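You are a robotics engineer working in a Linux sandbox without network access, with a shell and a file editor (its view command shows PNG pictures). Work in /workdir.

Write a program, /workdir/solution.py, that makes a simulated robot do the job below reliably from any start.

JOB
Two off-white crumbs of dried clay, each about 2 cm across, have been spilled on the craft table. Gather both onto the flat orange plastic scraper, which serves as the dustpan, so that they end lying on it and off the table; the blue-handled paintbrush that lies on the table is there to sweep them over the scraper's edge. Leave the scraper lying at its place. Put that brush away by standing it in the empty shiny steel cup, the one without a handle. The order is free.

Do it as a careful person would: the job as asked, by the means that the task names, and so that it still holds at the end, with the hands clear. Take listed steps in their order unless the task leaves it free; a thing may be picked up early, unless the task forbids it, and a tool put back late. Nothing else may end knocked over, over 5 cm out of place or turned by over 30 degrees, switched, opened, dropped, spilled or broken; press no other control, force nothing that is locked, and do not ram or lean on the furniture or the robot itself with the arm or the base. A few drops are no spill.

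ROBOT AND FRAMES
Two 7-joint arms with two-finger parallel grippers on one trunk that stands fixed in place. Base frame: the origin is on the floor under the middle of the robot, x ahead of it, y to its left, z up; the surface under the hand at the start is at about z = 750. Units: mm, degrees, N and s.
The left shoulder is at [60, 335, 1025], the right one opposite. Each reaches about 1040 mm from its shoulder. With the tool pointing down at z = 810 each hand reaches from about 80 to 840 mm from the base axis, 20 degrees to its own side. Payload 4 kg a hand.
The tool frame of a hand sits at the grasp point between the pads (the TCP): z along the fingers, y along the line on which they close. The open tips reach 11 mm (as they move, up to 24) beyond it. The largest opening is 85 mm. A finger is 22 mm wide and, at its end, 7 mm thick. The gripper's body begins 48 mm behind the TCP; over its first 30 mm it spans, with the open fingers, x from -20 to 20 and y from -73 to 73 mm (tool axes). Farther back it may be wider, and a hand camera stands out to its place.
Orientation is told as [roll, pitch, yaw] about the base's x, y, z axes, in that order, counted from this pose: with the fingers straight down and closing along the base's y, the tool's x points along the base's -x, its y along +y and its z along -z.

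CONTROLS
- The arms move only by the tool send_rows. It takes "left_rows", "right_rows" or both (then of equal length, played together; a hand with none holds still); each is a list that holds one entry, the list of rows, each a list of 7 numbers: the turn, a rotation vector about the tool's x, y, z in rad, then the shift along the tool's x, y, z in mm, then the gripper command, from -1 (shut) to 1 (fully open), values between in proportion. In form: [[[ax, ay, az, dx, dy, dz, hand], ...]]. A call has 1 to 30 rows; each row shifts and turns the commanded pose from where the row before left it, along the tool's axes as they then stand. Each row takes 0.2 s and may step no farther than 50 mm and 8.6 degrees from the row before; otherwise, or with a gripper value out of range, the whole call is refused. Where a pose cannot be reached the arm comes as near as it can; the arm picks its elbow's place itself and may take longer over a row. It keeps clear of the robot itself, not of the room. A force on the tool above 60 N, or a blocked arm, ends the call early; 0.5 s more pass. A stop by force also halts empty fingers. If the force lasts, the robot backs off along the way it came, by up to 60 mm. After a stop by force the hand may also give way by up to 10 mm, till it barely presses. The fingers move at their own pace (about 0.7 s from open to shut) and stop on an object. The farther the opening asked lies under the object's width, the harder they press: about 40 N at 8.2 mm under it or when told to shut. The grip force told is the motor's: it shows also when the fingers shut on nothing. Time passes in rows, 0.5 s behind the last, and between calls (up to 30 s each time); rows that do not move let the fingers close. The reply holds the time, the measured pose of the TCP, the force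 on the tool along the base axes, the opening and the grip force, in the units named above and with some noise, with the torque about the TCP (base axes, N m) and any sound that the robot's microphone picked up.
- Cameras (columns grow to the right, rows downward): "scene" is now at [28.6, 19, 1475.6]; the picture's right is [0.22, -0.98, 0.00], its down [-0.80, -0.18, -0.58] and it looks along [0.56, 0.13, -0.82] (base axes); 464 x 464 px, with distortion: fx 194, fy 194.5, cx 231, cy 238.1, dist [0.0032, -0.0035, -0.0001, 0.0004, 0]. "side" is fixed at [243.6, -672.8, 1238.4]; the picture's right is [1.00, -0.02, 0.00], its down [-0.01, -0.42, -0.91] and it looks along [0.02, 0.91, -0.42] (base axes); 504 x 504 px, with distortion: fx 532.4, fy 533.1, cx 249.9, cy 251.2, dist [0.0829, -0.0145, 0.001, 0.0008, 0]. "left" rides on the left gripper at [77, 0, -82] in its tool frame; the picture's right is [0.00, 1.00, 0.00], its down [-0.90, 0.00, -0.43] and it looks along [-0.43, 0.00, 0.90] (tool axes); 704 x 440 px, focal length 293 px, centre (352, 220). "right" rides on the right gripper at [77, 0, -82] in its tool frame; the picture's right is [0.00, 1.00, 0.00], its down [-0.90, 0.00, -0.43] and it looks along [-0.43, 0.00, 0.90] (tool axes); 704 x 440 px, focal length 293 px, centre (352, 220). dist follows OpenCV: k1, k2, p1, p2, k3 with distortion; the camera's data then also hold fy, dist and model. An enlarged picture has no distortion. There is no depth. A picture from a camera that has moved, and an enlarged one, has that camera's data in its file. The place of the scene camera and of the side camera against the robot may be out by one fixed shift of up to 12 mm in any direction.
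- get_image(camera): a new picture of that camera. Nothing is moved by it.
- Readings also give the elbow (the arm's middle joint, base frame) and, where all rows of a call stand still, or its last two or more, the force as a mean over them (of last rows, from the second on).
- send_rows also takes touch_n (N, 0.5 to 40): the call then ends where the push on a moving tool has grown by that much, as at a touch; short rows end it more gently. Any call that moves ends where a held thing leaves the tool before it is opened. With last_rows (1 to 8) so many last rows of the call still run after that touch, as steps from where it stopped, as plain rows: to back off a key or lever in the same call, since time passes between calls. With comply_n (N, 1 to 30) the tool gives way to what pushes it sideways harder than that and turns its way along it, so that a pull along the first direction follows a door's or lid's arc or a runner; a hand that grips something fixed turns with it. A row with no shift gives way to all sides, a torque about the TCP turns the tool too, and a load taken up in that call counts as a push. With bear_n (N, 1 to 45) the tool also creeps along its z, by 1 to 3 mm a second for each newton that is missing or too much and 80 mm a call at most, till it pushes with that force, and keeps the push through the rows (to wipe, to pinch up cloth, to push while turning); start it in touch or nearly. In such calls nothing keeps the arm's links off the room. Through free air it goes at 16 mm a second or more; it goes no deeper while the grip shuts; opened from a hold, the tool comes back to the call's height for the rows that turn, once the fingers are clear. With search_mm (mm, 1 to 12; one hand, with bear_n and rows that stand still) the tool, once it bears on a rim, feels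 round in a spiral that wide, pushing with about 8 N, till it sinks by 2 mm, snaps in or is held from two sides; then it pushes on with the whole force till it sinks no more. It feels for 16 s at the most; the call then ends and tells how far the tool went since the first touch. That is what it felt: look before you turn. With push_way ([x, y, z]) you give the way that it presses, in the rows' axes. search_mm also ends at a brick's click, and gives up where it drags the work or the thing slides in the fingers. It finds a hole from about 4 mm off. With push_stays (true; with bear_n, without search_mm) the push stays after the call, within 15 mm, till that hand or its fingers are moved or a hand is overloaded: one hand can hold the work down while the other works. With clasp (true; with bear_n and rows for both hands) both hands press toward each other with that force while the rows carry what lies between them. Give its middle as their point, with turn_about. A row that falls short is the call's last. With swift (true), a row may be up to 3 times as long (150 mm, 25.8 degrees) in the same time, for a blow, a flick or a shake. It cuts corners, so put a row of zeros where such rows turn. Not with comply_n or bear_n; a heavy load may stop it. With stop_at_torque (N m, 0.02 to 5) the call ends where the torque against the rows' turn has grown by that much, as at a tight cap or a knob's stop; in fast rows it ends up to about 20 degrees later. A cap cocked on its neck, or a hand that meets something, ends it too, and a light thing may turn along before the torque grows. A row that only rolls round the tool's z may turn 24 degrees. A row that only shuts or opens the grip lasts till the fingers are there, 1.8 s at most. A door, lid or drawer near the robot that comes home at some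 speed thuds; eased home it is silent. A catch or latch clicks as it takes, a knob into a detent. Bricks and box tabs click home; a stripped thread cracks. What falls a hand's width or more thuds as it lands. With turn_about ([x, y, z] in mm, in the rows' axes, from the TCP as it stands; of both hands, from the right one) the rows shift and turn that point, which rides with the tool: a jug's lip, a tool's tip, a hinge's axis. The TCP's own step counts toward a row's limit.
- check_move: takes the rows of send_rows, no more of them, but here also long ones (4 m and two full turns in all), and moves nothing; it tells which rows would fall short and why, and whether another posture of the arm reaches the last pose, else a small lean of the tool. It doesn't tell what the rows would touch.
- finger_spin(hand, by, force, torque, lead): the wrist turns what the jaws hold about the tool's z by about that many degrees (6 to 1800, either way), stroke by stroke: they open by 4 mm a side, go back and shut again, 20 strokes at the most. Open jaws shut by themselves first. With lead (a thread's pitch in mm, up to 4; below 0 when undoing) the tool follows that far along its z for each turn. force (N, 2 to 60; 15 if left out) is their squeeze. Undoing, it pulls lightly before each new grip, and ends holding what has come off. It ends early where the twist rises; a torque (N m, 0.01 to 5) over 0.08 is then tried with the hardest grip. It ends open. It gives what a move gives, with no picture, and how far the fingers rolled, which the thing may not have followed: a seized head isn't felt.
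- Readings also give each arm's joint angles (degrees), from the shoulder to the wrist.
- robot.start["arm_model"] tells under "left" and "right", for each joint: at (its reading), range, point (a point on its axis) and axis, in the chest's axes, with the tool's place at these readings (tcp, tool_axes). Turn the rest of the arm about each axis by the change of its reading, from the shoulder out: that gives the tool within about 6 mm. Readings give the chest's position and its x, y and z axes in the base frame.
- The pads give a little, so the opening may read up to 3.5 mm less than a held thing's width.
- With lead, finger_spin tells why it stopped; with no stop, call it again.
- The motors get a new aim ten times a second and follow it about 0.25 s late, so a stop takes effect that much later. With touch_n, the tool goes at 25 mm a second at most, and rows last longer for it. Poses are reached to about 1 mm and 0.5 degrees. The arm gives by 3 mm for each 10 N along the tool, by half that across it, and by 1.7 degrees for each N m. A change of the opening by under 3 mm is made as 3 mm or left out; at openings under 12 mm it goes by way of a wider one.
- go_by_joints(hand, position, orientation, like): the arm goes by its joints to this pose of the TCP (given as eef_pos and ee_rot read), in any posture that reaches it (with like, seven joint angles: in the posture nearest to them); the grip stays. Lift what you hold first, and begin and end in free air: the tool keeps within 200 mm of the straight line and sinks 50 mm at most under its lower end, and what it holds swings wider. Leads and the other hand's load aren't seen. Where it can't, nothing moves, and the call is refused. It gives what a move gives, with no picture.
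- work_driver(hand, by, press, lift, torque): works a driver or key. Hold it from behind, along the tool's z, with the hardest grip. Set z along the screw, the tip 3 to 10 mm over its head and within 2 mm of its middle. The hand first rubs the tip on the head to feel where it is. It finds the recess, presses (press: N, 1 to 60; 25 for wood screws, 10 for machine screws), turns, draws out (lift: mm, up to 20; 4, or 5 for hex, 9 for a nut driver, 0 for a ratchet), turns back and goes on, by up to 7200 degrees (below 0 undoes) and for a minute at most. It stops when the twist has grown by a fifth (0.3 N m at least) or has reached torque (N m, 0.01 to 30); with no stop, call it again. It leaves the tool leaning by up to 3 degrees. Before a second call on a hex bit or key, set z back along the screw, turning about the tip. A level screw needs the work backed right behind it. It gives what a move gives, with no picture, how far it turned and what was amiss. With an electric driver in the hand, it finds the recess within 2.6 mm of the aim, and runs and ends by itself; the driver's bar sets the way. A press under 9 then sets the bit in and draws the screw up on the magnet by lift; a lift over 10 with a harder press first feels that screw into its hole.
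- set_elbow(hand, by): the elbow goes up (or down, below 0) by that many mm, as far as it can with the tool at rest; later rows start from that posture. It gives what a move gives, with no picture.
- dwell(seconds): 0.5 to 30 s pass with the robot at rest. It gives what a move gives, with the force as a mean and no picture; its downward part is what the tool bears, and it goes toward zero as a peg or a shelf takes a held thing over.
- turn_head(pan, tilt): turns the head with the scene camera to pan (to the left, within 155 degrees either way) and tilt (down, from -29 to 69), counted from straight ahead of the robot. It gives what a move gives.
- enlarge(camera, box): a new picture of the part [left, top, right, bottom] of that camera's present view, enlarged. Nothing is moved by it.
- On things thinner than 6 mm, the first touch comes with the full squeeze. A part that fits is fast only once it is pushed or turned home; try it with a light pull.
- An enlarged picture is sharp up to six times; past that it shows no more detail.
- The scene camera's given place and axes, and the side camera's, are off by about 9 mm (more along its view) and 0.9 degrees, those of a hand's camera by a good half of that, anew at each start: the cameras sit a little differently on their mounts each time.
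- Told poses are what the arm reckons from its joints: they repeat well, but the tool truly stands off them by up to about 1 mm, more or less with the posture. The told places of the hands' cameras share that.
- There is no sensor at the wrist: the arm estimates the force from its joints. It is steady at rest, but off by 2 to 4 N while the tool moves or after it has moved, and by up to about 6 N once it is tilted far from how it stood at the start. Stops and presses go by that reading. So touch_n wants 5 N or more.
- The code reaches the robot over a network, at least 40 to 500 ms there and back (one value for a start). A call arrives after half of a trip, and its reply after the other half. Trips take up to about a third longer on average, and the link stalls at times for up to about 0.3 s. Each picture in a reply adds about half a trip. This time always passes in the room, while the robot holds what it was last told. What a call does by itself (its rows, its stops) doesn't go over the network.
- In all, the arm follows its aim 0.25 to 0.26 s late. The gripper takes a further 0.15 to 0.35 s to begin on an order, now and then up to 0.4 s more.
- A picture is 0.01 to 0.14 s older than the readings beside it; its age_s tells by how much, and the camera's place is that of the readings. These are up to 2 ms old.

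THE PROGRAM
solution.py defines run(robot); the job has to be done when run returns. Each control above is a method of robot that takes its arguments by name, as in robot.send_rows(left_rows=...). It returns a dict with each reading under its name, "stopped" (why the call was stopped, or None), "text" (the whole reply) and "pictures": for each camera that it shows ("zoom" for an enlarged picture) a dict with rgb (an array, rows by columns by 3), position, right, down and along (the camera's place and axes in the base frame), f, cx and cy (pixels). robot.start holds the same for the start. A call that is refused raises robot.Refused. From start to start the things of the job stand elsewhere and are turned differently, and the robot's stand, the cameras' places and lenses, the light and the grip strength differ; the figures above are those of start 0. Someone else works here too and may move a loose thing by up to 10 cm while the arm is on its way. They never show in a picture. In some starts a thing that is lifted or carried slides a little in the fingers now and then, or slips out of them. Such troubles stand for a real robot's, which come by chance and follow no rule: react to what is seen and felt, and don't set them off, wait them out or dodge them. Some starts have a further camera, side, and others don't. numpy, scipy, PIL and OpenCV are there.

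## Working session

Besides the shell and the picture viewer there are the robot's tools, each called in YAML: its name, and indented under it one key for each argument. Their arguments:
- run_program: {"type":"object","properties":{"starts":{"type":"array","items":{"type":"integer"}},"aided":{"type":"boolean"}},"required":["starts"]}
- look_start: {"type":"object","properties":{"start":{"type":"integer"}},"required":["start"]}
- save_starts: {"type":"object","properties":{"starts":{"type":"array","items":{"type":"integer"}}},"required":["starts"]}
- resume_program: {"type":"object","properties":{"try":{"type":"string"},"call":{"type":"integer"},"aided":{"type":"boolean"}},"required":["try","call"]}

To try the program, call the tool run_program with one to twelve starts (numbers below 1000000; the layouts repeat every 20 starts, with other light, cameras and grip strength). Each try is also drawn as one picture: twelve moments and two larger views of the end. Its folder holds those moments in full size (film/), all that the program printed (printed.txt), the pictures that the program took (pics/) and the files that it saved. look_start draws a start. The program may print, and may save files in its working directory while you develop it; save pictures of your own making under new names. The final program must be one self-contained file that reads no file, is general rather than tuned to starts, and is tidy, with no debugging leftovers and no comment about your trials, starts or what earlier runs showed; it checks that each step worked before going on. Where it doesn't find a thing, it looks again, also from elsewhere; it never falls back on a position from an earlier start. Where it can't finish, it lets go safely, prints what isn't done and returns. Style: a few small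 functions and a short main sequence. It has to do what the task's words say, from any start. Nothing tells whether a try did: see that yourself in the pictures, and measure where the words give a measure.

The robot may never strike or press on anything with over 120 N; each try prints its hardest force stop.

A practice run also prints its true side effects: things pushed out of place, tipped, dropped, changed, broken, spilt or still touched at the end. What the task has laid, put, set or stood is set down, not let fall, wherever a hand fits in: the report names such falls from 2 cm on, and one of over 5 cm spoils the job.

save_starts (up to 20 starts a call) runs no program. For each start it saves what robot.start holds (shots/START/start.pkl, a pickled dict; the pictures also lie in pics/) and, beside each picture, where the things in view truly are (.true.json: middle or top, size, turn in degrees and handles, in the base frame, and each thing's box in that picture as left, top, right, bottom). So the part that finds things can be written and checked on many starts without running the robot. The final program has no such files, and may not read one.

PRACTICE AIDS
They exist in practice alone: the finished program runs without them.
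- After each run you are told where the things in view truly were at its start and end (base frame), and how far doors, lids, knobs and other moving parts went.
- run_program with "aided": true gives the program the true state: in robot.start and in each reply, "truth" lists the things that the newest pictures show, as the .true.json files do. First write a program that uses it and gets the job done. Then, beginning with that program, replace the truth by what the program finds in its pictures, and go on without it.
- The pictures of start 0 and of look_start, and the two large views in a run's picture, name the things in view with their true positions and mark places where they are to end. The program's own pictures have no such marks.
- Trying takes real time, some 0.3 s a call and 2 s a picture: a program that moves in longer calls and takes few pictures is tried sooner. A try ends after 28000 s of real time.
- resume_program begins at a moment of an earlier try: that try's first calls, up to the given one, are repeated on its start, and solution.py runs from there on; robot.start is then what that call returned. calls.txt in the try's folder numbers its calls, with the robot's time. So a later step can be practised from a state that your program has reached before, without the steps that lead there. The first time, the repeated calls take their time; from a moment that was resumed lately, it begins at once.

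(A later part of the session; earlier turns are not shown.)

```bash
cd /workdir && cat dev/c_plan.py
```

```text
# ---------------------------------------------------------------- planning

SLOPE = 7.0         # of the brush while it sweeps
CONTACT = 21.0      # how far behind its tip the brush meets a crumb
TIP_CONTACT = 9.0   # the same where there is no room for that
SWEEP_HEIGHT = 7.5  # of the brush's axis there
TOUCH = 12.0        # from the brush's axis to the middle of a crumb that it pushes
LEAD = 8.0          # how far behind a crumb the brush is lowered
HOVER = 26.0        # how far it is raised between strokes
STROKE = 125.0      # the longest stroke
AT_EDGE = -9.5      # depth of a crumb that lies against the scraper's edge
# From there the brush rises as it goes on (way, height), which rolls the crumb over the edge.
RISE = [(4.0, -3.0), (15.0, 3.0), (27.0, 4.5)]
LANDING = 17.0      # depth at which it comes to rest
NECK = 41.0         # depth at which the first crumb is out of the second one's way
PIN_DEPTH = 83.0    # where the other hand presses on the scraper
SAFE_MARGIN = 4.5   # a crumb's middle lies at least so far inside the scraper's outline
LEAN = 20.0         # of the brush in the cup
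SWAP_COST = 500.0   # of passing the brush to the other hand, in mm of sweeping

# A hold is the side to which the brush points, the hand's roll about it, and the place of contact.
Stroke = namedtuple("Stroke", "arm crumb goal hold")
Entry = namedtuple("Entry", "cost stroke pinner position axes")
Slide = namedtuple("Slide", "cost arm position axes shift")


class Grip:
    """How the brush lies between the fingers: how far its tip stands out, and at what angle."""

    def __init__(self, reach, angle):
        axes = attitude(0.0, angle)
        self.reach, self.angle = reach, angle
        self.pinch = fingertip(axes) + (BRUSH_RADIUS - 1) * axes[2]
        points = self.point(np.array([3.0, 11, 20, 30, 42, 85, 102, 120, 137, 154, 171]))
        self.balls = np.vstack([HAND_BALLS, np.insert(points, 3, BRUSH_RADIUS, axis=1)])

    def point(self, back):
        """Points on the brush's axis, so far behind its tip (tool axes)."""
        return self.pinch + np.multiply.outer(self.reach - back, way(self.angle)[[0, 2, 1]])

    def pose(self, points, back, heading, slope=0.0, roll=0.0):
        """The tool pose that brings a point of the brush to points, its tip sloping down that way."""
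        level = attitude(heading, self.angle - slope)
        axes = turn(level @ (self.point(0) - self.point(1)), roll) @ level
        return points - (axes @ self.point(back)[..., None])[..., 0], axes

    def lying(self, tips, heading):
        """The tool pose for a brush that lies on the table."""
        return self.pose(at_height(tips, TABLE + BRUSH_RADIUS), 0.0, heading)


GRIP = Grip(63.0, 0.0)


def hovering(position, axes):
    """A tool position drawn back along the fingers, from which the brush hides no crumb beside it."""
    return position - HOVER * axes[..., 2]


def squeeze(clearance, wanted=8.0):
    """The cost of passing so close to something; endless where it would be touched."""
    return np.where(clearance < 0, np.inf, 3 * np.maximum(wanted - clearance, 0) ** 2)


def hold_cost(hold):
    return 2.0 * np.abs(hold[1]) + 25.0 * (CONTACT - hold[2])


def crumb_post(crumb):
    return *crumb[:2], CRUMB_RADIUS, CRUMB_TOP - 3


def post_gap(post, starts, ends, radii):
    """The least gap between an upright post and balls on level ways."""
    x, y, radius, top = post
    beside = off_line(np.array([x, y, 0.0]), starts, ends) - radius
    return (np.maximum(beside, starts[..., 2] - top) - radii).min(axis=-1)


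class Scene:
    """What is known of the table and of the things on it."""

    def __init__(self, table, cup, scraper, brush, crumbs):
        self.table, self.cup, self.scraper, self.brush, self.crumbs = table, cup, scraper, brush, crumbs

    def margins(self):
        return scraper_margin(self.scraper, np.array(self.crumbs))

    def aboard(self):
        return (self.margins() > 0.5) & (self.scraper.local(np.array(self.crumbs))[0] > 3)

    def open_table(self, view, points):
        """Whether points lie on the clear part of the table, and in sight."""
        return ((points[..., 0] > self.table.front + 2) & (self.table.room(points) > 6)
                & (np.abs(points[..., 1]) < 465) & ~behind_cup(view, self.cup, points))

    def clearance(self, starts, ends, radii, crumbs):
        """The least gap between balls on level ways and all that stands on the table."""
        posts = [(*self.cup[:2], CUP_RADIUS + 3, CUP_TOP + 3), *ROBOT_POSTS, *map(crumb_post, crumbs)]
        room = np.min([self.table.room(p) for p in (starts, (starts + ends) / 2, ends)], axis=0)
        gaps = (np.maximum(room, starts[..., 2] - CLUTTER_TOP) - radii).min(axis=-1)
        return np.min([gaps, *(post_gap(post, starts, ends, radii) for post in posts)], axis=0)

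    def move_cost(self, arm, first, last, axes, balls, crumbs):
        """The cost of a level move of the tool, by its reach and by what it comes near."""
        starts, ends = placed(first, axes, balls), placed(last, axes, balls)
        strain = np.maximum(arm.strain(first, axes), arm.strain(last, axes))
        return strain + squeeze(self.clearance(starts, ends, balls[:, 3], crumbs))

    def stroke_poses(self, starts, goals, hold):
        """First and last position, and the axes, of the tool as it pushes crumbs to goals."""
        (side, roll, contact), heading = hold, bearing(goals - starts)
        first, last = starts - (TOUCH + LEAD) * way(heading), goals - TOUCH * way(heading)
        over = np.max([scraper_margin(self.scraper, p) for p in (first, last)], axis=0) > -12
        enters = (self.scraper.local(starts)[0] < 3) & (scraper_margin(self.scraper, goals) > 0)
        height = TABLE + SWEEP_HEIGHT + 1.5 * (over & ~enters)
        position, axes = GRIP.pose(at_height(first, height), contact, heading + 90 * side, SLOPE, roll)
        return position, position + at_height(last - first, 0.0), axes

    def stroke_cost(self, arm, starts, goals, hold, others):
        """The brush must not come down on the other crumb, and had better not sweep it along."""
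        first, last, axes = self.stroke_poses(starts, goals, hold)
        lowered, ended = placed(first, axes, GRIP.balls), placed(last, axes, GRIP.balls)
        crumb = [at_height(p, TABLE + 7)[:, None] for p in (starts + 0.3 * (goals - starts), goals)]
        cost = self.move_cost(arm, first, last, axes, GRIP.balls, []) + hold_cost(hold)
        cost += self.move_cost(arm, hovering(first, axes), hovering(last, axes), axes, HAND_BALLS, []) / 4
        cost += squeeze(self.clearance(*crumb, CRUMB_RADIUS - 5, others), 11.0)
        for other in others:
            cost += squeeze(post_gap(crumb_post(other), lowered, lowered, GRIP.balls[:, 3]) + 1, 4.0)
            cost += np.minimum(squeeze(post_gap(crumb_post(other), lowered, ended, GRIP.balls[:, 3])), 900)
        return cost

    def best_strokes(self, arm, starts, goals, others):
        """For each push the cost of the best way to hold the brush, and that hold."""
        holds = np.column_stack(combinations([1, -1], [0.0, 30.0, -30.0], [CONTACT, TIP_CONTACT]))
        costs = np.full((len(holds), len(starts)), np.inf)
        for index in np.argsort(hold_cost(holds.T), kind="stable"):
            open_ = costs.min(axis=0) > hold_cost(holds[index]) + 1
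            if open_.any():
                costs[index, open_] = self.stroke_cost(arm, starts[open_], goals[open_], holds[index], others)
        return costs.min(axis=0), holds[costs.argmin(axis=0)]

    def drag_cost(self, starts, goals):
        """The cost of a crumb's way past the scraper and along the table's front edge."""
        points = starts + np.linspace(0, 1, 9)[1:, None, None] * (goals - starts)
        cost = 0.0
        for room, wanted in ((lambda p: -scraper_margin(self.scraper, p), 16.0),
                             (lambda p: p[..., 0] - self.table.front, 19.0)):
            needed = np.minimum(room(starts) + 0.25 * gap(points, starts), np.clip(room(goals), 15, wanted))
            cost = cost + squeeze((room(points) - needed).min(axis=0) + 1, 10.0) / 3
        return cost

    def entry_goals(self, starts):
        """Where strokes over the edge aim from these places, and how far that is off the middle."""
        depth, side = self.scraper.local(starts)
        miss = np.maximum(np.abs(side) - 0.15 * (LANDING - depth), 0)
        goals = self.scraper.at(LANDING + 0 * depth, miss * np.sign(side))
        return goals, np.where((depth > -55) & (depth < 3), miss, np.inf)

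    def pin_spot(self):
        return self.scraper.at(PIN_DEPTH, 0, 2)

    def finger_poses(self, arm, spot, heading, shift=0.0):
        """Costs, positions and axes for shut fingers on a spot, with the hand leaning about that way."""
        yaws, leans, toward = combinations(np.arange(0.0, 360, 30), [12.0, 25.0, 38.0],
                                           heading + np.arange(-90.0, 91, 30))
        axes = turn(way(toward + 90), leans) @ attitude(yaws)
        positions = spot - np.einsum("nij,nj->ni", axes, fingertip(axes))
        costs = self.move_cost(arm, positions, positions + shift, axes, HAND_BALLS, self.crumbs) + leans
        costs += arm.strain(at_height(positions, TABLE + 150), axes)
        return [values[np.isfinite(costs)] for values in (costs, positions, axes)]

    def plan_slide(self, arms, holder, spot, heading, shift):
        """The best way, if any, to put shut fingers on a spot and draw them along."""
        slides = [Slide(cost + SWAP_COST * (arm is holder), arm, position, axes, shift) for arm in arms
                  for cost, position, axes in zip(*self.finger_poses(arm, spot, heading, shift))]
        return min(slides, key=lambda slide: slide.cost, default=None)

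    def can_shift(self, points, radii, shift, crumbs):
        """Whether a flat thing, given as balls, can be slid so far over the table."""
        return (self.clearance(points, points + shift, radii, crumbs) > 0
                and (points + shift)[:, 0].min() > min(self.table.front + 20, points[:, 0].min()) - 1)

    def with_scraper_shifted(self, shift):
        crumbs = [crumb + shift * aboard for crumb, aboard in zip(self.crumbs, self.aboard())]
        return Scene(self.table, self.cup, self.scraper.shifted(shift), self.brush, crumbs)

    def plan_shift(self, arms, holder, shift):
        """The slide, if there is one, that shifts the scraper so far with what lies on it."""
        loose = [crumb for crumb, aboard in zip(self.crumbs, self.aboard()) if not aboard]
        loose += [] if holder else list(self.brush.at(np.linspace(0, BRUSH_LENGTH, 10)))
        depths, sides = np.array([(6.0, 12), (6, -12), (25, 0), (45, 0), (65, 0), (88, 0)]).T
        if not self.can_shift(self.scraper.at(depths, sides), 12.0, shift, loose):
            return None
        return self.plan_slide(arms, holder, self.pin_spot(), self.scraper.heading, shift)

    def plan_entry(self, arm, pinner, others, crumb=None):
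        """The best way over the edge for a crumb where it lies, or else from the best place."""
        *holds, depths = combinations([1, -1], [0.0, 18.0, -18.0, 35.0, -35.0], [CONTACT], [-22.0, -15.0])
        starts = self.scraper.at(depths) if crumb is None else crumb + 0 * way(depths)
        goals, misses = self.entry_goals(starts)
        costs = self.stroke_cost(arm, starts, goals, holds, others) + 8 * (22 + depths)
        costs[misses > 2] = np.inf
        first, last, axes = self.stroke_poses(starts, goals, holds)
        pin_costs, pins, pin_axes = self.finger_poses(pinner, self.pin_spot(), self.scraper.heading)
        pinning, *coming = (pinner.body(pins + up * UP, pin_axes, HAND_BALLS) for up in (0, 60, 120))
        best = Entry(np.inf, Stroke(arm, self.scraper.at(-22), None, None), None, None, None)
        for i in np.argsort(costs):
            if not costs[i] < best.cost or not len(pins):
                break
            places = last[i], hovering(last[i], axes[i]), hovering(first[i], axes[i])
            done, lifted, waiting = (arm.body(place, axes[i], GRIP.balls) for place in places)
            gaps = [apart(pinning, done), apart(pinning, lifted), *(apart(c, waiting) for c in coming)]
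            totals = costs[i] + pin_costs + squeeze(np.min(gaps, axis=0) - 6, 30.0) / 10
            j = totals.argmin()
            if totals[j] < best.cost:
                stroke = Stroke(arm, starts[i], goals[i], np.array(holds)[:, i])
                best = Entry(totals[j], stroke, pinner, pins[j], pin_axes[j])
        return best

    def waypoints(self, crumb):
        """Clear places between a crumb and the scraper's edge."""
        grid = plane(np.arange(self.table.front + 24, 700, 36.0), np.arange(-468.0, 469, 36.0), TABLE)
        grid, edge = grid.reshape(-1, 3), self.scraper.point
        beside = self.scraper.at(*combinations([-26.0, -44.0], [-48.0, 48.0]))
        grid = np.vstack([beside, grid[gap(grid, crumb) + gap(grid, edge) < gap(crumb, edge) + 190]])
        return grid[(self.table.room(grid) > 18) & (scraper_margin(self.scraper, grid) < -18)
                    & (grid[:, 0] > self.table.front + 18) & (gap(grid, crumb) > 18)]

    def plan_way(self, holder, crumb, entries, others):
        """The first stroke of the cheapest way, if any, to where one of the two arms' entries starts."""
        nodes = np.vstack([at_height(crumb, TABLE), *[e.stroke.crumb for e in entries], self.waypoints(crumb)])
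        arms, count, lengths = [e.stroke.arm for e in entries], len(nodes), gap(nodes[:, None], nodes)
        tails, heads = np.nonzero((lengths < STROKE) & (lengths > 3) & (np.arange(count) > 0))
        base = 50 + lengths[tails, heads] + self.drag_cost(nodes[tails], nodes[heads])
        tails, heads, base = (values[np.isfinite(base)] for values in (tails, heads, base))
        strokes = [self.best_strokes(arm, nodes[tails], nodes[heads], others) for arm in arms]
        graph = SWAP_COST * np.roll(np.eye(2 * count), count, axis=0)
        for layer, (costs, _) in enumerate(strokes):
            graph[layer * count + tails, layer * count + heads] = np.nan_to_num(base + costs, posinf=0)
        sources = [layer * count for layer, arm in enumerate(arms) if holder in (arm, None)]
        distances, before, _ = dijkstra(graph, indices=sources, return_predecessors=True, min_only=True)
        ends = [1, count + 2]
        totals = distances[ends] + [entry.cost for entry in entries]
        if not np.isfinite(totals.min()):
            return None
        node = ends[totals.argmin()]
        while before[node] % count:
            node = before[node]
        layer, head = divmod(node, count)
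        index = np.flatnonzero((tails == 0) & (heads == head))[0]
        return Stroke(arms[layer], crumb, nodes[head], strokes[layer][1][index])

    def lies_well(self, crumb, make_room):
        """Whether a crumb is safely on the scraper, and far enough in if another has to follow."""
        if make_room and self.scraper.local(crumb)[0] < NECK - 6:
            return False
        return scraper_margin(self.scraper, crumb) > SAFE_MARGIN - make_room

    def plan_nudge(self, arms, holder, crumb, make_room, others):
        """The best short stroke that takes a crumb on the scraper to where it lies well."""
        depths, sides = combinations(np.arange(9.0, 62, 2), [-8.0, -4.0, 0.0, 4.0, 8.0])
        goals = self.scraper.at(depths, sides)
        starts = np.broadcast_to(at_height(crumb, TABLE), goals.shape)
        passed = starts + np.linspace(0.3, 1, 5)[:, None, None] * (goals - starts)
        base = 4 * np.abs(depths - NECK) + 150 * (depths < NECK) if make_room else 2 * gap(starts, goals)
        base += 3 * squeeze(scraper_margin(self.scraper, goals) - 6.5, 4.0)
        base += squeeze(scraper_margin(self.scraper, passed).min(axis=0) + 3, 11.0)
        base[gap(starts, goals) < 3] = np.inf
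        options = []
        for arm in arms:
            costs, holds = self.best_strokes(arm, starts, goals, others)
            costs += base + SWAP_COST * (holder not in (arm, None))
            i = costs.argmin()
            options.append((costs[i], Stroke(arm, crumb, goals[i], holds[i])))
        cost, stroke = min(options, key=lambda option: option[0])
        if not np.isfinite(cost):
            raise Trouble("the brush cannot get at a crumb on the scraper")
        return stroke

    def plan_sweep(self, arms, holder, crumb, others, dearest):
        """The next stroke or entry for a crumb on the table; None if there is no good way."""
        pairs = sorted((arms, arms[::-1]), key=lambda pair: pair[0] is not holder)
        entries = [self.plan_entry(*pair, others) for pair in pairs]
        least = min(entry.cost for entry in entries)
        if least > dearest:
            return None
        for pair in pairs:
            entry = self.plan_entry(*pair, others, crumb)
            if entry.cost < least + SWAP_COST / 2:
                return entry
        return self.plan_way(holder, crumb, entries, others)

    def plan_room(self, arms, holder, index):
        """The shortest slide of the scraper after which a crumb can be swept onto it."""
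        shifts = self.scraper.at(*combinations([0.0, 25.0, 45.0, 70.0], [0.0, 35.0, -35.0, 70.0, -70.0]))
        for shift in sorted(shifts[1:] - self.scraper.point, key=np.linalg.norm):
            slide, after = self.plan_shift(arms, holder, shift), self.with_scraper_shifted(shift)
            if slide and after.plan_sweep(arms, holder, after.crumbs[index], [after.crumbs[1 - index]], 170):
                return slide
        raise Trouble("there is no clear way from a crumb to the scraper")

    def plan(self, arms, holder):
        """The next stroke, entry or slide; None once both crumbs lie well on the scraper."""
        aboard = self.aboard()
        for index in np.argsort(gap(np.array(self.crumbs), self.scraper.at(-22)) - 1000 * aboard):
            crumb, others = self.crumbs[index], [self.crumbs[1 - index]]
            if not aboard[index]:
                return self.plan_sweep(arms, holder, crumb, others, 450) or self.plan_room(arms, holder, index)
            if not self.lies_well(crumb, not aboard[1 - index]):
                return self.plan_nudge(arms, holder, crumb, not aboard[1 - index], others)
        return None

    def pick_cost(self, arm, grip, tips, headings):
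        """The cost of taking up, or laying down, a brush whose tip lies there."""
        position, axes = grip.lying(tips, headings)
        return (self.move_cost(arm, position, position, axes, HAND_BALLS + (0, 0, 0, 3), self.crumbs)
                + arm.strain(at_height(position, TABLE + 150), axes)
                + 500 * (scraper_margin(self.scraper, position) > -20))

    def plan_pick(self, arm):
        """Which hand takes the brush, if any can, and how: best that one, in the working grip."""
        tip, heading = self.brush.at(BRUSH_LENGTH), self.brush.heading
        if self.pick_cost(arm, GRIP, tip, heading) < 400:
            return arm, GRIP
        options = [(hand, Grip(reach, angle)) for hand in (arm, arm.partner)
                   for reach in (63.0, 87.0, 115.0, 140.0) for angle in (0.0, 20.0, -20.0)]
        costs = [self.pick_cost(hand, grip, tip, heading) + abs(grip.reach - 87) + 3 * abs(grip.angle)
                 for hand, grip in options]
        return options[int(np.argmin(costs))] if np.isfinite(min(costs)) else None

    def plan_freeing(self, arms):
        """A push from the side that takes the brush out to where a hand fits round it."""
        points, middle = self.brush.at(np.linspace(0, BRUSH_LENGTH, 10)), self.brush.at(0.55 * BRUSH_LENGTH)
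        for length, side in zip(*combinations([25.0, 50.0, 80.0], [90.0, -90.0])):
            heading = self.brush.heading + side
            shift = length * way(heading)
            after = Scene(self.table, self.cup, self.scraper, self.brush.shifted(shift), self.crumbs)
            if (self.can_shift(points, BRUSH_RADIUS, shift, self.crumbs) and after.plan_pick(arms[0])
                    and scraper_margin(self.scraper, points + shift).max() < -8):
                slide = self.plan_slide(arms, None, middle - 22 * way(heading), heading, shift + 18 * way(heading))
                if slide:
                    return slide
        raise Trouble("no hand can take the brush where it lies")

    def plan_rest(self, giver, grip, taker):
        """A clear place where one hand can lay the brush down and one can take it up anew."""
        xs, ys, headings = combinations(np.arange(self.table.front + 50, 650, 30.0),
                                        np.arange(-330.0, 331, 30.0), np.arange(0.0, 360, 30))
        middles = np.column_stack([xs, ys, np.full(len(xs), TABLE + BRUSH_RADIUS)])
        line = middles[:, None] + np.linspace(-0.5, 0.5, 12)[:, None] * BRUSH_LENGTH * way(headings)[:, None]
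        room = np.min([self.clearance(line, line, BRUSH_RADIUS, self.crumbs),
                       -scraper_margin(self.scraper, line).max(axis=1),
                       line[..., 0].min(axis=1) - self.table.front - 15], axis=0)
        costs = (squeeze(room - 18, 40.0) / 10 + gap(middles, giver.position)
                 + 0.5 * np.abs(wrap(headings - bearing(giver.axes[:, 0])))
                 + self.pick_cost(giver, grip, line[:, -1], headings)
                 + 3 * self.pick_cost(taker, GRIP, line[:, -1], headings))
        best = costs.argmin()
        if not np.isfinite(costs[best]):
            raise Trouble("there is no clear place to lay the brush down")
        return Pose(line[best, 0], headings[best])

    def plan_stand(self, arm):
        """The cost and the tool pose of standing the brush in the cup, leaning on its rim."""
        headings = np.arange(0.0, 360, 15)
        feet = at_height(self.cup, TABLE + 4) + 2.0 * way(headings)
        positions, axes = GRIP.pose(feet, BRUSH_LENGTH, headings, LEAN - 90)
        drawn = positions - 50 * axes[..., 2]
        costs = (self.move_cost(arm, positions, at_height(drawn, positions[:, 2]), axes, HAND_BALLS[1:], [])
                 + arm.strain(drawn + 110 * UP, axes) + arm.strain(positions + 110 * UP, axes)
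                 + 2 * np.abs(arm.twist(positions, axes)))
        for tilt in range(15, 75, 10):
            costs += squeeze(arm.bend(positions + 110 * UP, attitude(headings, tilt)) - 12, 20.0) / 3
        best = costs.argmin()
        return costs[best], positions[best], axes[best]


def read_scene(views, table, brush_lies):
    """The scene that a set of views from above shows."""
    cups = pooled([cup for view in views for cup in see_cups(view)], 14)
    scrapers = [found for view in views for found in see_scrapers(view) if found[0] > 0.72]
    brushes = [found for view in views for found in see_brushes(view)]
    if not cups or cups[0][0] < 0.7 or not scrapers or (brush_lies and not brushes):
        raise Trouble("the cup, the scraper or the brush is not to be seen")
    cup, scraper, brush = cups[0][1], strongest(scrapers), strongest(brushes)
    scene = Scene(table or Table(views, cup, brush, scraper), cup, scraper, brush, [])
    crumbs = pooled([(strength - 0.68, point) for view in views for strength, point
                     in see_crumbs(view, lambda grid: scene.open_table(view, grid), 0.74)], 10)
    if len(crumbs) < 2:
        raise Trouble("a crumb is not to be seen")
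    scene.crumbs = [point for _, point in crumbs[:2]]
    return scene
```

```bash
cd /workdir && sed -n 1,330p dev/d_steps.py
```

```text
# ---------------------------------------------------------------- moving

def steps(start, end):
    return np.linspace(start, end, 1 + int(np.ceil(np.linalg.norm(end - start) / 44)))


class Arm:
    """One arm: keeps its commanded pose and turns paths of poses into rows."""

    def __init__(self, robot, name):
        self.robot, self.name = robot, name
        self.side = 1 if name == "left" else -1
        self.shoulder = np.array([60.0, 335.0 * self.side, 1025.0])
        self.reply = robot.start
        self.position, self.axes = self.measured()
        self.command = 1.0
        self.partner = self.mount = None
        self.out_of_reach = []

    def reading(self, key):
        return np.array(self.reply[f"{self.name}_{key}"], float)

    def measured(self):
        rotation = Rotation.from_euler("xyz", self.reading("ee_rot"), degrees=True)
        return self.reading("eef_pos"), rotation.as_matrix() @ TOOL_DOWN

    def links(self, position, axes):
        """The upper arm and the forearm as vectors, for a tool pose reached with the elbow up."""
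        wrist = position - WRIST_BACK * axes[..., 2] - self.shoulder
        span = np.linalg.norm(wrist, axis=-1, keepdims=True)
        along = (UPPER_ARM ** 2 - FOREARM ** 2 + span ** 2) / (2 * span)
        upward = UP - wrist * wrist[..., 2:] / span ** 2
        upward *= np.sqrt(np.maximum(UPPER_ARM ** 2 - along ** 2, 0) / upward[..., 2:])
        upper = wrist * along / span + upward
        return upper, wrist - upper

    def body(self, position, axes, balls):
        """Balls that cover the hand and the arm."""
        upper, fore = (link[..., None, :] for link in self.links(position, axes))
        parts = np.arange(0, 1, 0.25)[:, None]
        links = self.shoulder + np.concatenate([parts * upper, upper + parts * fore], axis=-2)
        centres = np.concatenate([placed(position, axes, balls), links], axis=-2)
        return np.insert(centres, 3, np.append(balls[:, 3], [ARM_RADIUS] * 8), axis=-1)

    def twist(self, position, axes):
        """How far the camera's side is turned from the way that the forearm points."""
        return bearing(np.einsum("...i,...ij->...j", self.links(position, axes)[1], axes))

    def bend(self, position, axes):
        return angle_between(self.links(position, axes)[1], axes[..., 2])

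    def strain(self, position, axes):
        """The cost of a pose near the end of the arm's reach or of its wrist's range."""
        span, bend = np.linalg.norm(sum(self.links(position, axes)), axis=-1), self.bend(position, axes)
        slack = np.min([LONGEST_SPAN - span, span - SHORTEST_SPAN, 3 * (113 - bend), 3 * (bend - 8),
                        2 * (168 - np.abs(self.twist(position, axes)))], axis=0)
        failures = sum((gap(position, failed) < 35) & ((axes * failed_axes).sum(axis=(-1, -2)) > 2.9)
                       for failed, failed_axes in self.out_of_reach)
        return squeeze(np.where(failures > 1, -1.0, slack), 40.0) / 25

    def give_up(self, position, axes):
        self.out_of_reach.append((position, axes))
        raise OutOfReach(f"the {self.name} arm cannot get to a pose")

    def swing_to(self, position, axes):
        """Goes to a pose in free air by the joints, into the posture with the elbow up."""
        upper, fore = self.links(position, axes)
        heading = bearing(upper + fore)
        like = [-self.side * heading, 90 - angle_between(upper, way(heading)), 0, angle_between(upper, fore),
                0, angle_between(fore, axes[:, 2]), -self.side * self.twist(position, axes)]
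        orientation = Rotation.from_matrix(axes @ TOOL_DOWN).as_euler("xyz", degrees=True)
        self.reply = self.robot.go_by_joints(hand=self.name, position=position.tolist(),
                                             orientation=orientation.tolist(), like=[float(v) for v in like])
        self.position, self.axes = self.measured()

    def within_reach(self, position, axes):
        """The position, shifted toward the shoulder or away from it as far as the arm's span asks."""
        wrist = position - WRIST_BACK * axes[:, 2] - self.shoulder
        level = np.hypot(*wrist[:2])
        limits = np.sqrt(np.maximum(np.array([SHORTEST_SPAN, LONGEST_SPAN]) ** 2 - wrist[2] ** 2, 0))
        return position + (np.clip(level, *limits) - level) * way(bearing(wrist))

    def route(self, goal, axes, height):
        """Poses up to a height, across and down to a goal; the hand turns away from its wrist's stop."""
        start, end = (at_height(p, max(p[2], height)) for p in (self.position, goal))
        joint = -self.side * self.reading("joint angles")[6]
        wanted = self.twist(end, axes) - joint - wrap(self.twist(self.position, self.axes) - joint)
        swing = wanted + wrap(bearing(axes[:, 0]) - bearing(self.axes[:, 0]) - wanted)
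        tilt = Rotation.from_matrix(self.axes.T @ turn(UP, -swing) @ axes).as_rotvec()
        degrees = abs(swing) + np.degrees(np.linalg.norm(tilt))
        parts = np.linspace(0, 1, 2 + int(max(np.linalg.norm(end - start) / 44, degrees / 8)))
        tilts = Rotation.from_rotvec(np.outer(parts, tilt)).as_matrix()
        path = [(point, self.axes) for point in steps(self.position, start)[:-1]]
        path += zip(np.linspace(start, end, len(parts)), turn(UP, parts * swing) @ self.axes @ tilts)
        path += [(point, axes) for point in steps(end, goal)[1:]]
        return [path[0], *((self.within_reach(*pose), pose[1]) for pose in path[1:-1]), (goal, axes)]

    def tilting(self, position, heading, tilts):
        """Poses at about one place, with the hand tilted by these angles."""
        return [(self.within_reach(position, axes), axes) for axes in attitude(heading, np.array(tilts))]

    def rows(self, path, step, degrees=8.2):
        rows, position, axes = [], self.position, self.axes
        for goal, goal_axes in path:
            spin = Rotation.from_matrix(axes.T @ goal_axes).as_rotvec()
            count = int(np.ceil(max(np.linalg.norm(goal - position) / step,
                                    np.degrees(np.linalg.norm(spin)) / degrees, 1e-3)))
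            for _ in range(count):
                shift = axes.T @ (goal - position) / count
                rows.append([float(v) for v in (*spin / count, *shift, self.command)])
                axes = axes @ Rotation.from_rotvec(spin / count).as_matrix()
            position = goal
        return rows

    def send(self, rows, **options):
        self.reply = self.robot.send_rows(**{f"{self.name}_rows": [rows]}, **options)
        return self.reply["stopped"]

    def can_follow(self, path):
        stride = 1 + len(path) // 20
        rows = self.rows(path[:-1:stride] + path[-1:], 1000.0, 90.0)
        return "fall short" not in self.robot.check_move(**{f"{self.name}_rows": [rows]})["text"]

    def attempt(self, path, step=45.0, **options):
        """Runs along a path of poses; tells why it was stopped, if it was."""
        rows, stopped = self.rows(path, step), None
        while rows and not stopped:
            stopped, rows = self.send(rows[:30], **options), rows[30:]
        goal, goal_axes = path[-1]
        position, axes = self.measured()
        miss = Rotation.from_matrix(axes.T @ goal_axes)
        if stopped or np.linalg.norm(goal - position) > 5 or miss.magnitude() > 0.05:
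            self.position, self.axes = position, axes
            return stopped or "it fell short"
        self.position = 0.7 * goal + 0.3 * position
        self.axes = axes @ Rotation.from_rotvec(0.7 * miss.as_rotvec()).as_matrix()
        return None

    def follow(self, path, step=45.0):
        stopped = self.attempt(path, step)
        if stopped:
            raise Trouble(f"the {self.name} arm was stopped: {stopped}")

    def touch_down(self, position, axes):
        """Lowers the hand to a pose at which it should meet a surface; tells how high it met one."""
        self.follow([(position + 7 * UP, axes)], 12.0)
        self.attempt([(position - 4 * UP, axes)], 1.2, touch_n=6)
        return self.measured()[0][2] - position[2]

    def press_down(self, force, shift=0.0):
        """Presses on what the fingertips touch and draws it along; the push stays until the hand moves."""
        rows = [[0.0] * 6 + [self.command]] * 4 + self.rows([(self.position + shift, self.axes)], 4.0)
        self.send(rows[:30], bear_n=force, push_stays=True, push_way=[float(v) for v in -self.axes[2]])

    def lift(self, height, step=15.0):
        self.position, self.axes = self.measured()
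        self.attempt([(self.position + height * UP, self.axes)], step)

    def jaws(self, width):
        self.command = float(np.clip(width / 42.5 - 1, -1, 1))
        self.send([[0.0] * 6 + [self.command]])

    def picture(self):
        self.reply = {**self.reply, **self.robot.get_image(camera=self.name)}
        return self.reply["pictures"][self.name]

    def look(self):
        return View(self.picture(), self.mount)


# ---------------------------------------------------------------- the job

class Job:
    """The robot at its work, with what it knows of the scene and of the brush in its hand."""

    def __init__(self, robot):
        self.robot = robot
        self.arms = left, right = Arm(robot, "left"), Arm(robot, "right")
        left.partner, right.partner = right, left
        self.scene = None
        self.holder = self.grip = None
        self.marks = None   # of the brush, while it sits well in the working grip
        self.home = None    # the scraper's place, while it has been slid from there
        self.outlooks = cycle([(395.0, 0.0), (455.0, -50.0), (345.0, 70.0)])

    def balls(self, arm):
        return self.grip.balls if arm is self.holder else HAND_BALLS

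    def is_clear(self, arm, path):
        """Whether a path keeps clear of the things on the table and of the other arm."""
        balls, other = self.balls(arm), arm.partner
        positions, axes = map(np.array, zip(*path))
        points = placed(positions, axes, balls)
        gaps = [apart(arm.body(positions, axes, balls), other.body(other.position, other.axes, self.balls(other))),
                (points[..., 2] - balls[:, 3]).min(axis=1) - TABLE - 12]
        if self.scene:
            gaps.append(self.scene.clearance(points, np.vstack([points[1:], points[-1:]]), balls[:, 3],
                                             self.scene.crumbs))
        return all(along.min() > min(along[0] - 3, 0) for along in gaps)

    def travel(self, arm, position, axes):
        """Takes a hand to a pose: straight there if that is near and clear, else from above."""
        for height in (0.0, 155.0, 215.0, 290.0)[int(gap(position, arm.position) > 170):]:
            path = arm.route(position, axes, TABLE + height)
            if self.is_clear(arm, path) and arm.can_follow(path):
                return arm.follow(path[1:])
        arm.give_up(position, axes)

    def bring(self, arm, position, axes):
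        self.park(arm.partner)
        self.travel(arm, position, axes)

    def soar(self, arm, x, outward, axes):
        """Takes a hand to a place high over the table, on its own side."""
        position = np.array([x, outward * arm.side, TABLE + 275])
        if np.linalg.norm(arm.position - position) < 20:
            return
        if arm.position[2] < TABLE + 200:
            arm.lift(TABLE + 210 - arm.position[2], 40.0)
        try:
            arm.swing_to(position, axes)
        except self.robot.Refused:
            self.travel(arm, position, axes)

    def park(self, arm):
        """Takes a hand out of the way; one that has the brush stays over the table."""
        x, outward = (440.0, 380.0) if arm is self.holder else (340.0, 640.0)
        self.soar(arm, x, outward, attitude(20.0 * arm.side))

    # ------------------------------------------------------------ looking

    def overview(self, x, spread):
        """Pictures of the table from above, three with each hand."""
        views, axes = [], attitude(0.0, 25.0)
        for arm in sorted(self.arms, key=lambda arm: arm.position[1] * arm.side):
            self.soar(arm.partner, x, 400 + spread, axes)
            pictures = []
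            for outward in (80, 240, 400):
                self.soar(arm, x, outward + spread, axes)
                pictures.append(arm.picture())
            if arm.mount is None:
                arm.mount = camera_mount(pictures, *arm.measured())
            views += [View(picture, arm.mount) for picture in pictures]
        return views

    def survey(self):
        """Finds all the things afresh, looking again from other places while one is missing."""
        for x, spread in islice(self.outlooks, 3):
            try:
                views = self.overview(x, spread)
                self.scene = read_scene(views, self.scene and self.scene.table, self.holder is None)
                break
            except Trouble as trouble:
                missing = trouble
        else:
            raise missing
        beside = np.flatnonzero(self.scene.margins() > -15)
        if len(beside):
            self.look_for(beside)
        return True

    def look_down(self, point, height):
        """A view from above in which a point stands beside the fingers, with the hand that has it easier."""
        headings, sides, extra = combinations(np.arange(0.0, 360, 30), [45.0, -45.0], [0.0, 50.0])
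        axes = attitude(headings, 15.0)
        positions = (at_height(point, TABLE + height + extra)
                     - 50 * way(headings) + sides[:, None] * way(headings + 90))
        costs = np.array([self.scene.move_cost(arm, positions, positions, axes, self.balls(arm), [])
                          + np.abs(wrap(headings - bearing(arm.axes[:, 0])))
                          + 0.5 * np.linalg.norm(positions - arm.position, axis=1) for arm in self.arms])
        costs += 4 * extra + 3 * np.maximum(self.scene.table.front + 100 - positions[:, 0], 0)
        hand, best = np.unravel_index(costs.argmin(), costs.shape)
        self.bring(self.arms[hand], positions[best], axes[best])
        return self.arms[hand].look()

    def notice_scraper(self, view):
        shown, scraper = fit_scraper(view, self.scene.scraper)
        if shown > 0.55:
            self.scene.scraper = scraper
        return shown > 0.55

    def notice_crumb(self, view, index, reach, least):
        known, other = self.scene.crumbs[index], self.scene.crumbs[1 - index]
        found = see_crumbs(view, lambda grid: (gap(grid, known) < reach) & (gap(grid, other) > 9)
                           & self.scene.open_table(view, grid), least)
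        fits = [(strength - min(gap(point, known) / 100, 0.2), point) for strength, point in found
                if gap(point, other) > 13]
        shown = any(fit > least for fit, _ in fits)
        if shown:
            self.scene.crumbs[index] = strongest(fits)
        return shown

    def notice(self, view, wanted):
        """Brings crumbs and scraper up to date with a close view; tells whether it shows the wanted ones."""
        scene = self.scene
        shown = gap(scene.crumbs[wanted[0]], scene.scraper.at(20)) > 75 or self.notice_scraper(view)
        for index in {0, 1} - set(wanted):
            self.notice_crumb(view, index, 8, 0.74)
        return all([self.notice_crumb(view, index, 60, 0.56) for index in wanted]) and shown

    def look_for(self, wanted):
        """Looks from above for the wanted crumbs, and for the scraper if they lie by it."""
        middle = np.mean([self.scene.crumbs[index] for index in wanted], axis=0)
        if not self.notice(self.look_down(middle, 110.0), wanted):
            raise Trouble("a crumb or the scraper is not where it was")

    def find_scraper(self):
        if not self.notice_scraper(self.look_down(self.scene.scraper.at(40), 130.0)):
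            raise Trouble("the scraper is not where it should be")

    def find_cup(self):
        """Looks at the cup from close above."""
        seen = see_cups(self.look_down(self.scene.cup, 190.0))
        cups = [cup for strength, cup in seen if strength > 0.15 and gap(cup, self.scene.cup) < 12]
        if not cups:
            raise Trouble("the cup is not where it was")
        self.scene.cup = cups[0]

    def mind_cup(self, *places):
        """Looks at the cup before working beside it."""
        if gap(np.array(places), self.scene.cup).min() < 185:
            self.find_cup()

    # ------------------------------------------------------------ the brush

    def still_seated(self, view, slack=1.0):
        """Whether the brush still sits between the fingers as it was taken."""
        if self.holder.reading("width") < 4:
```

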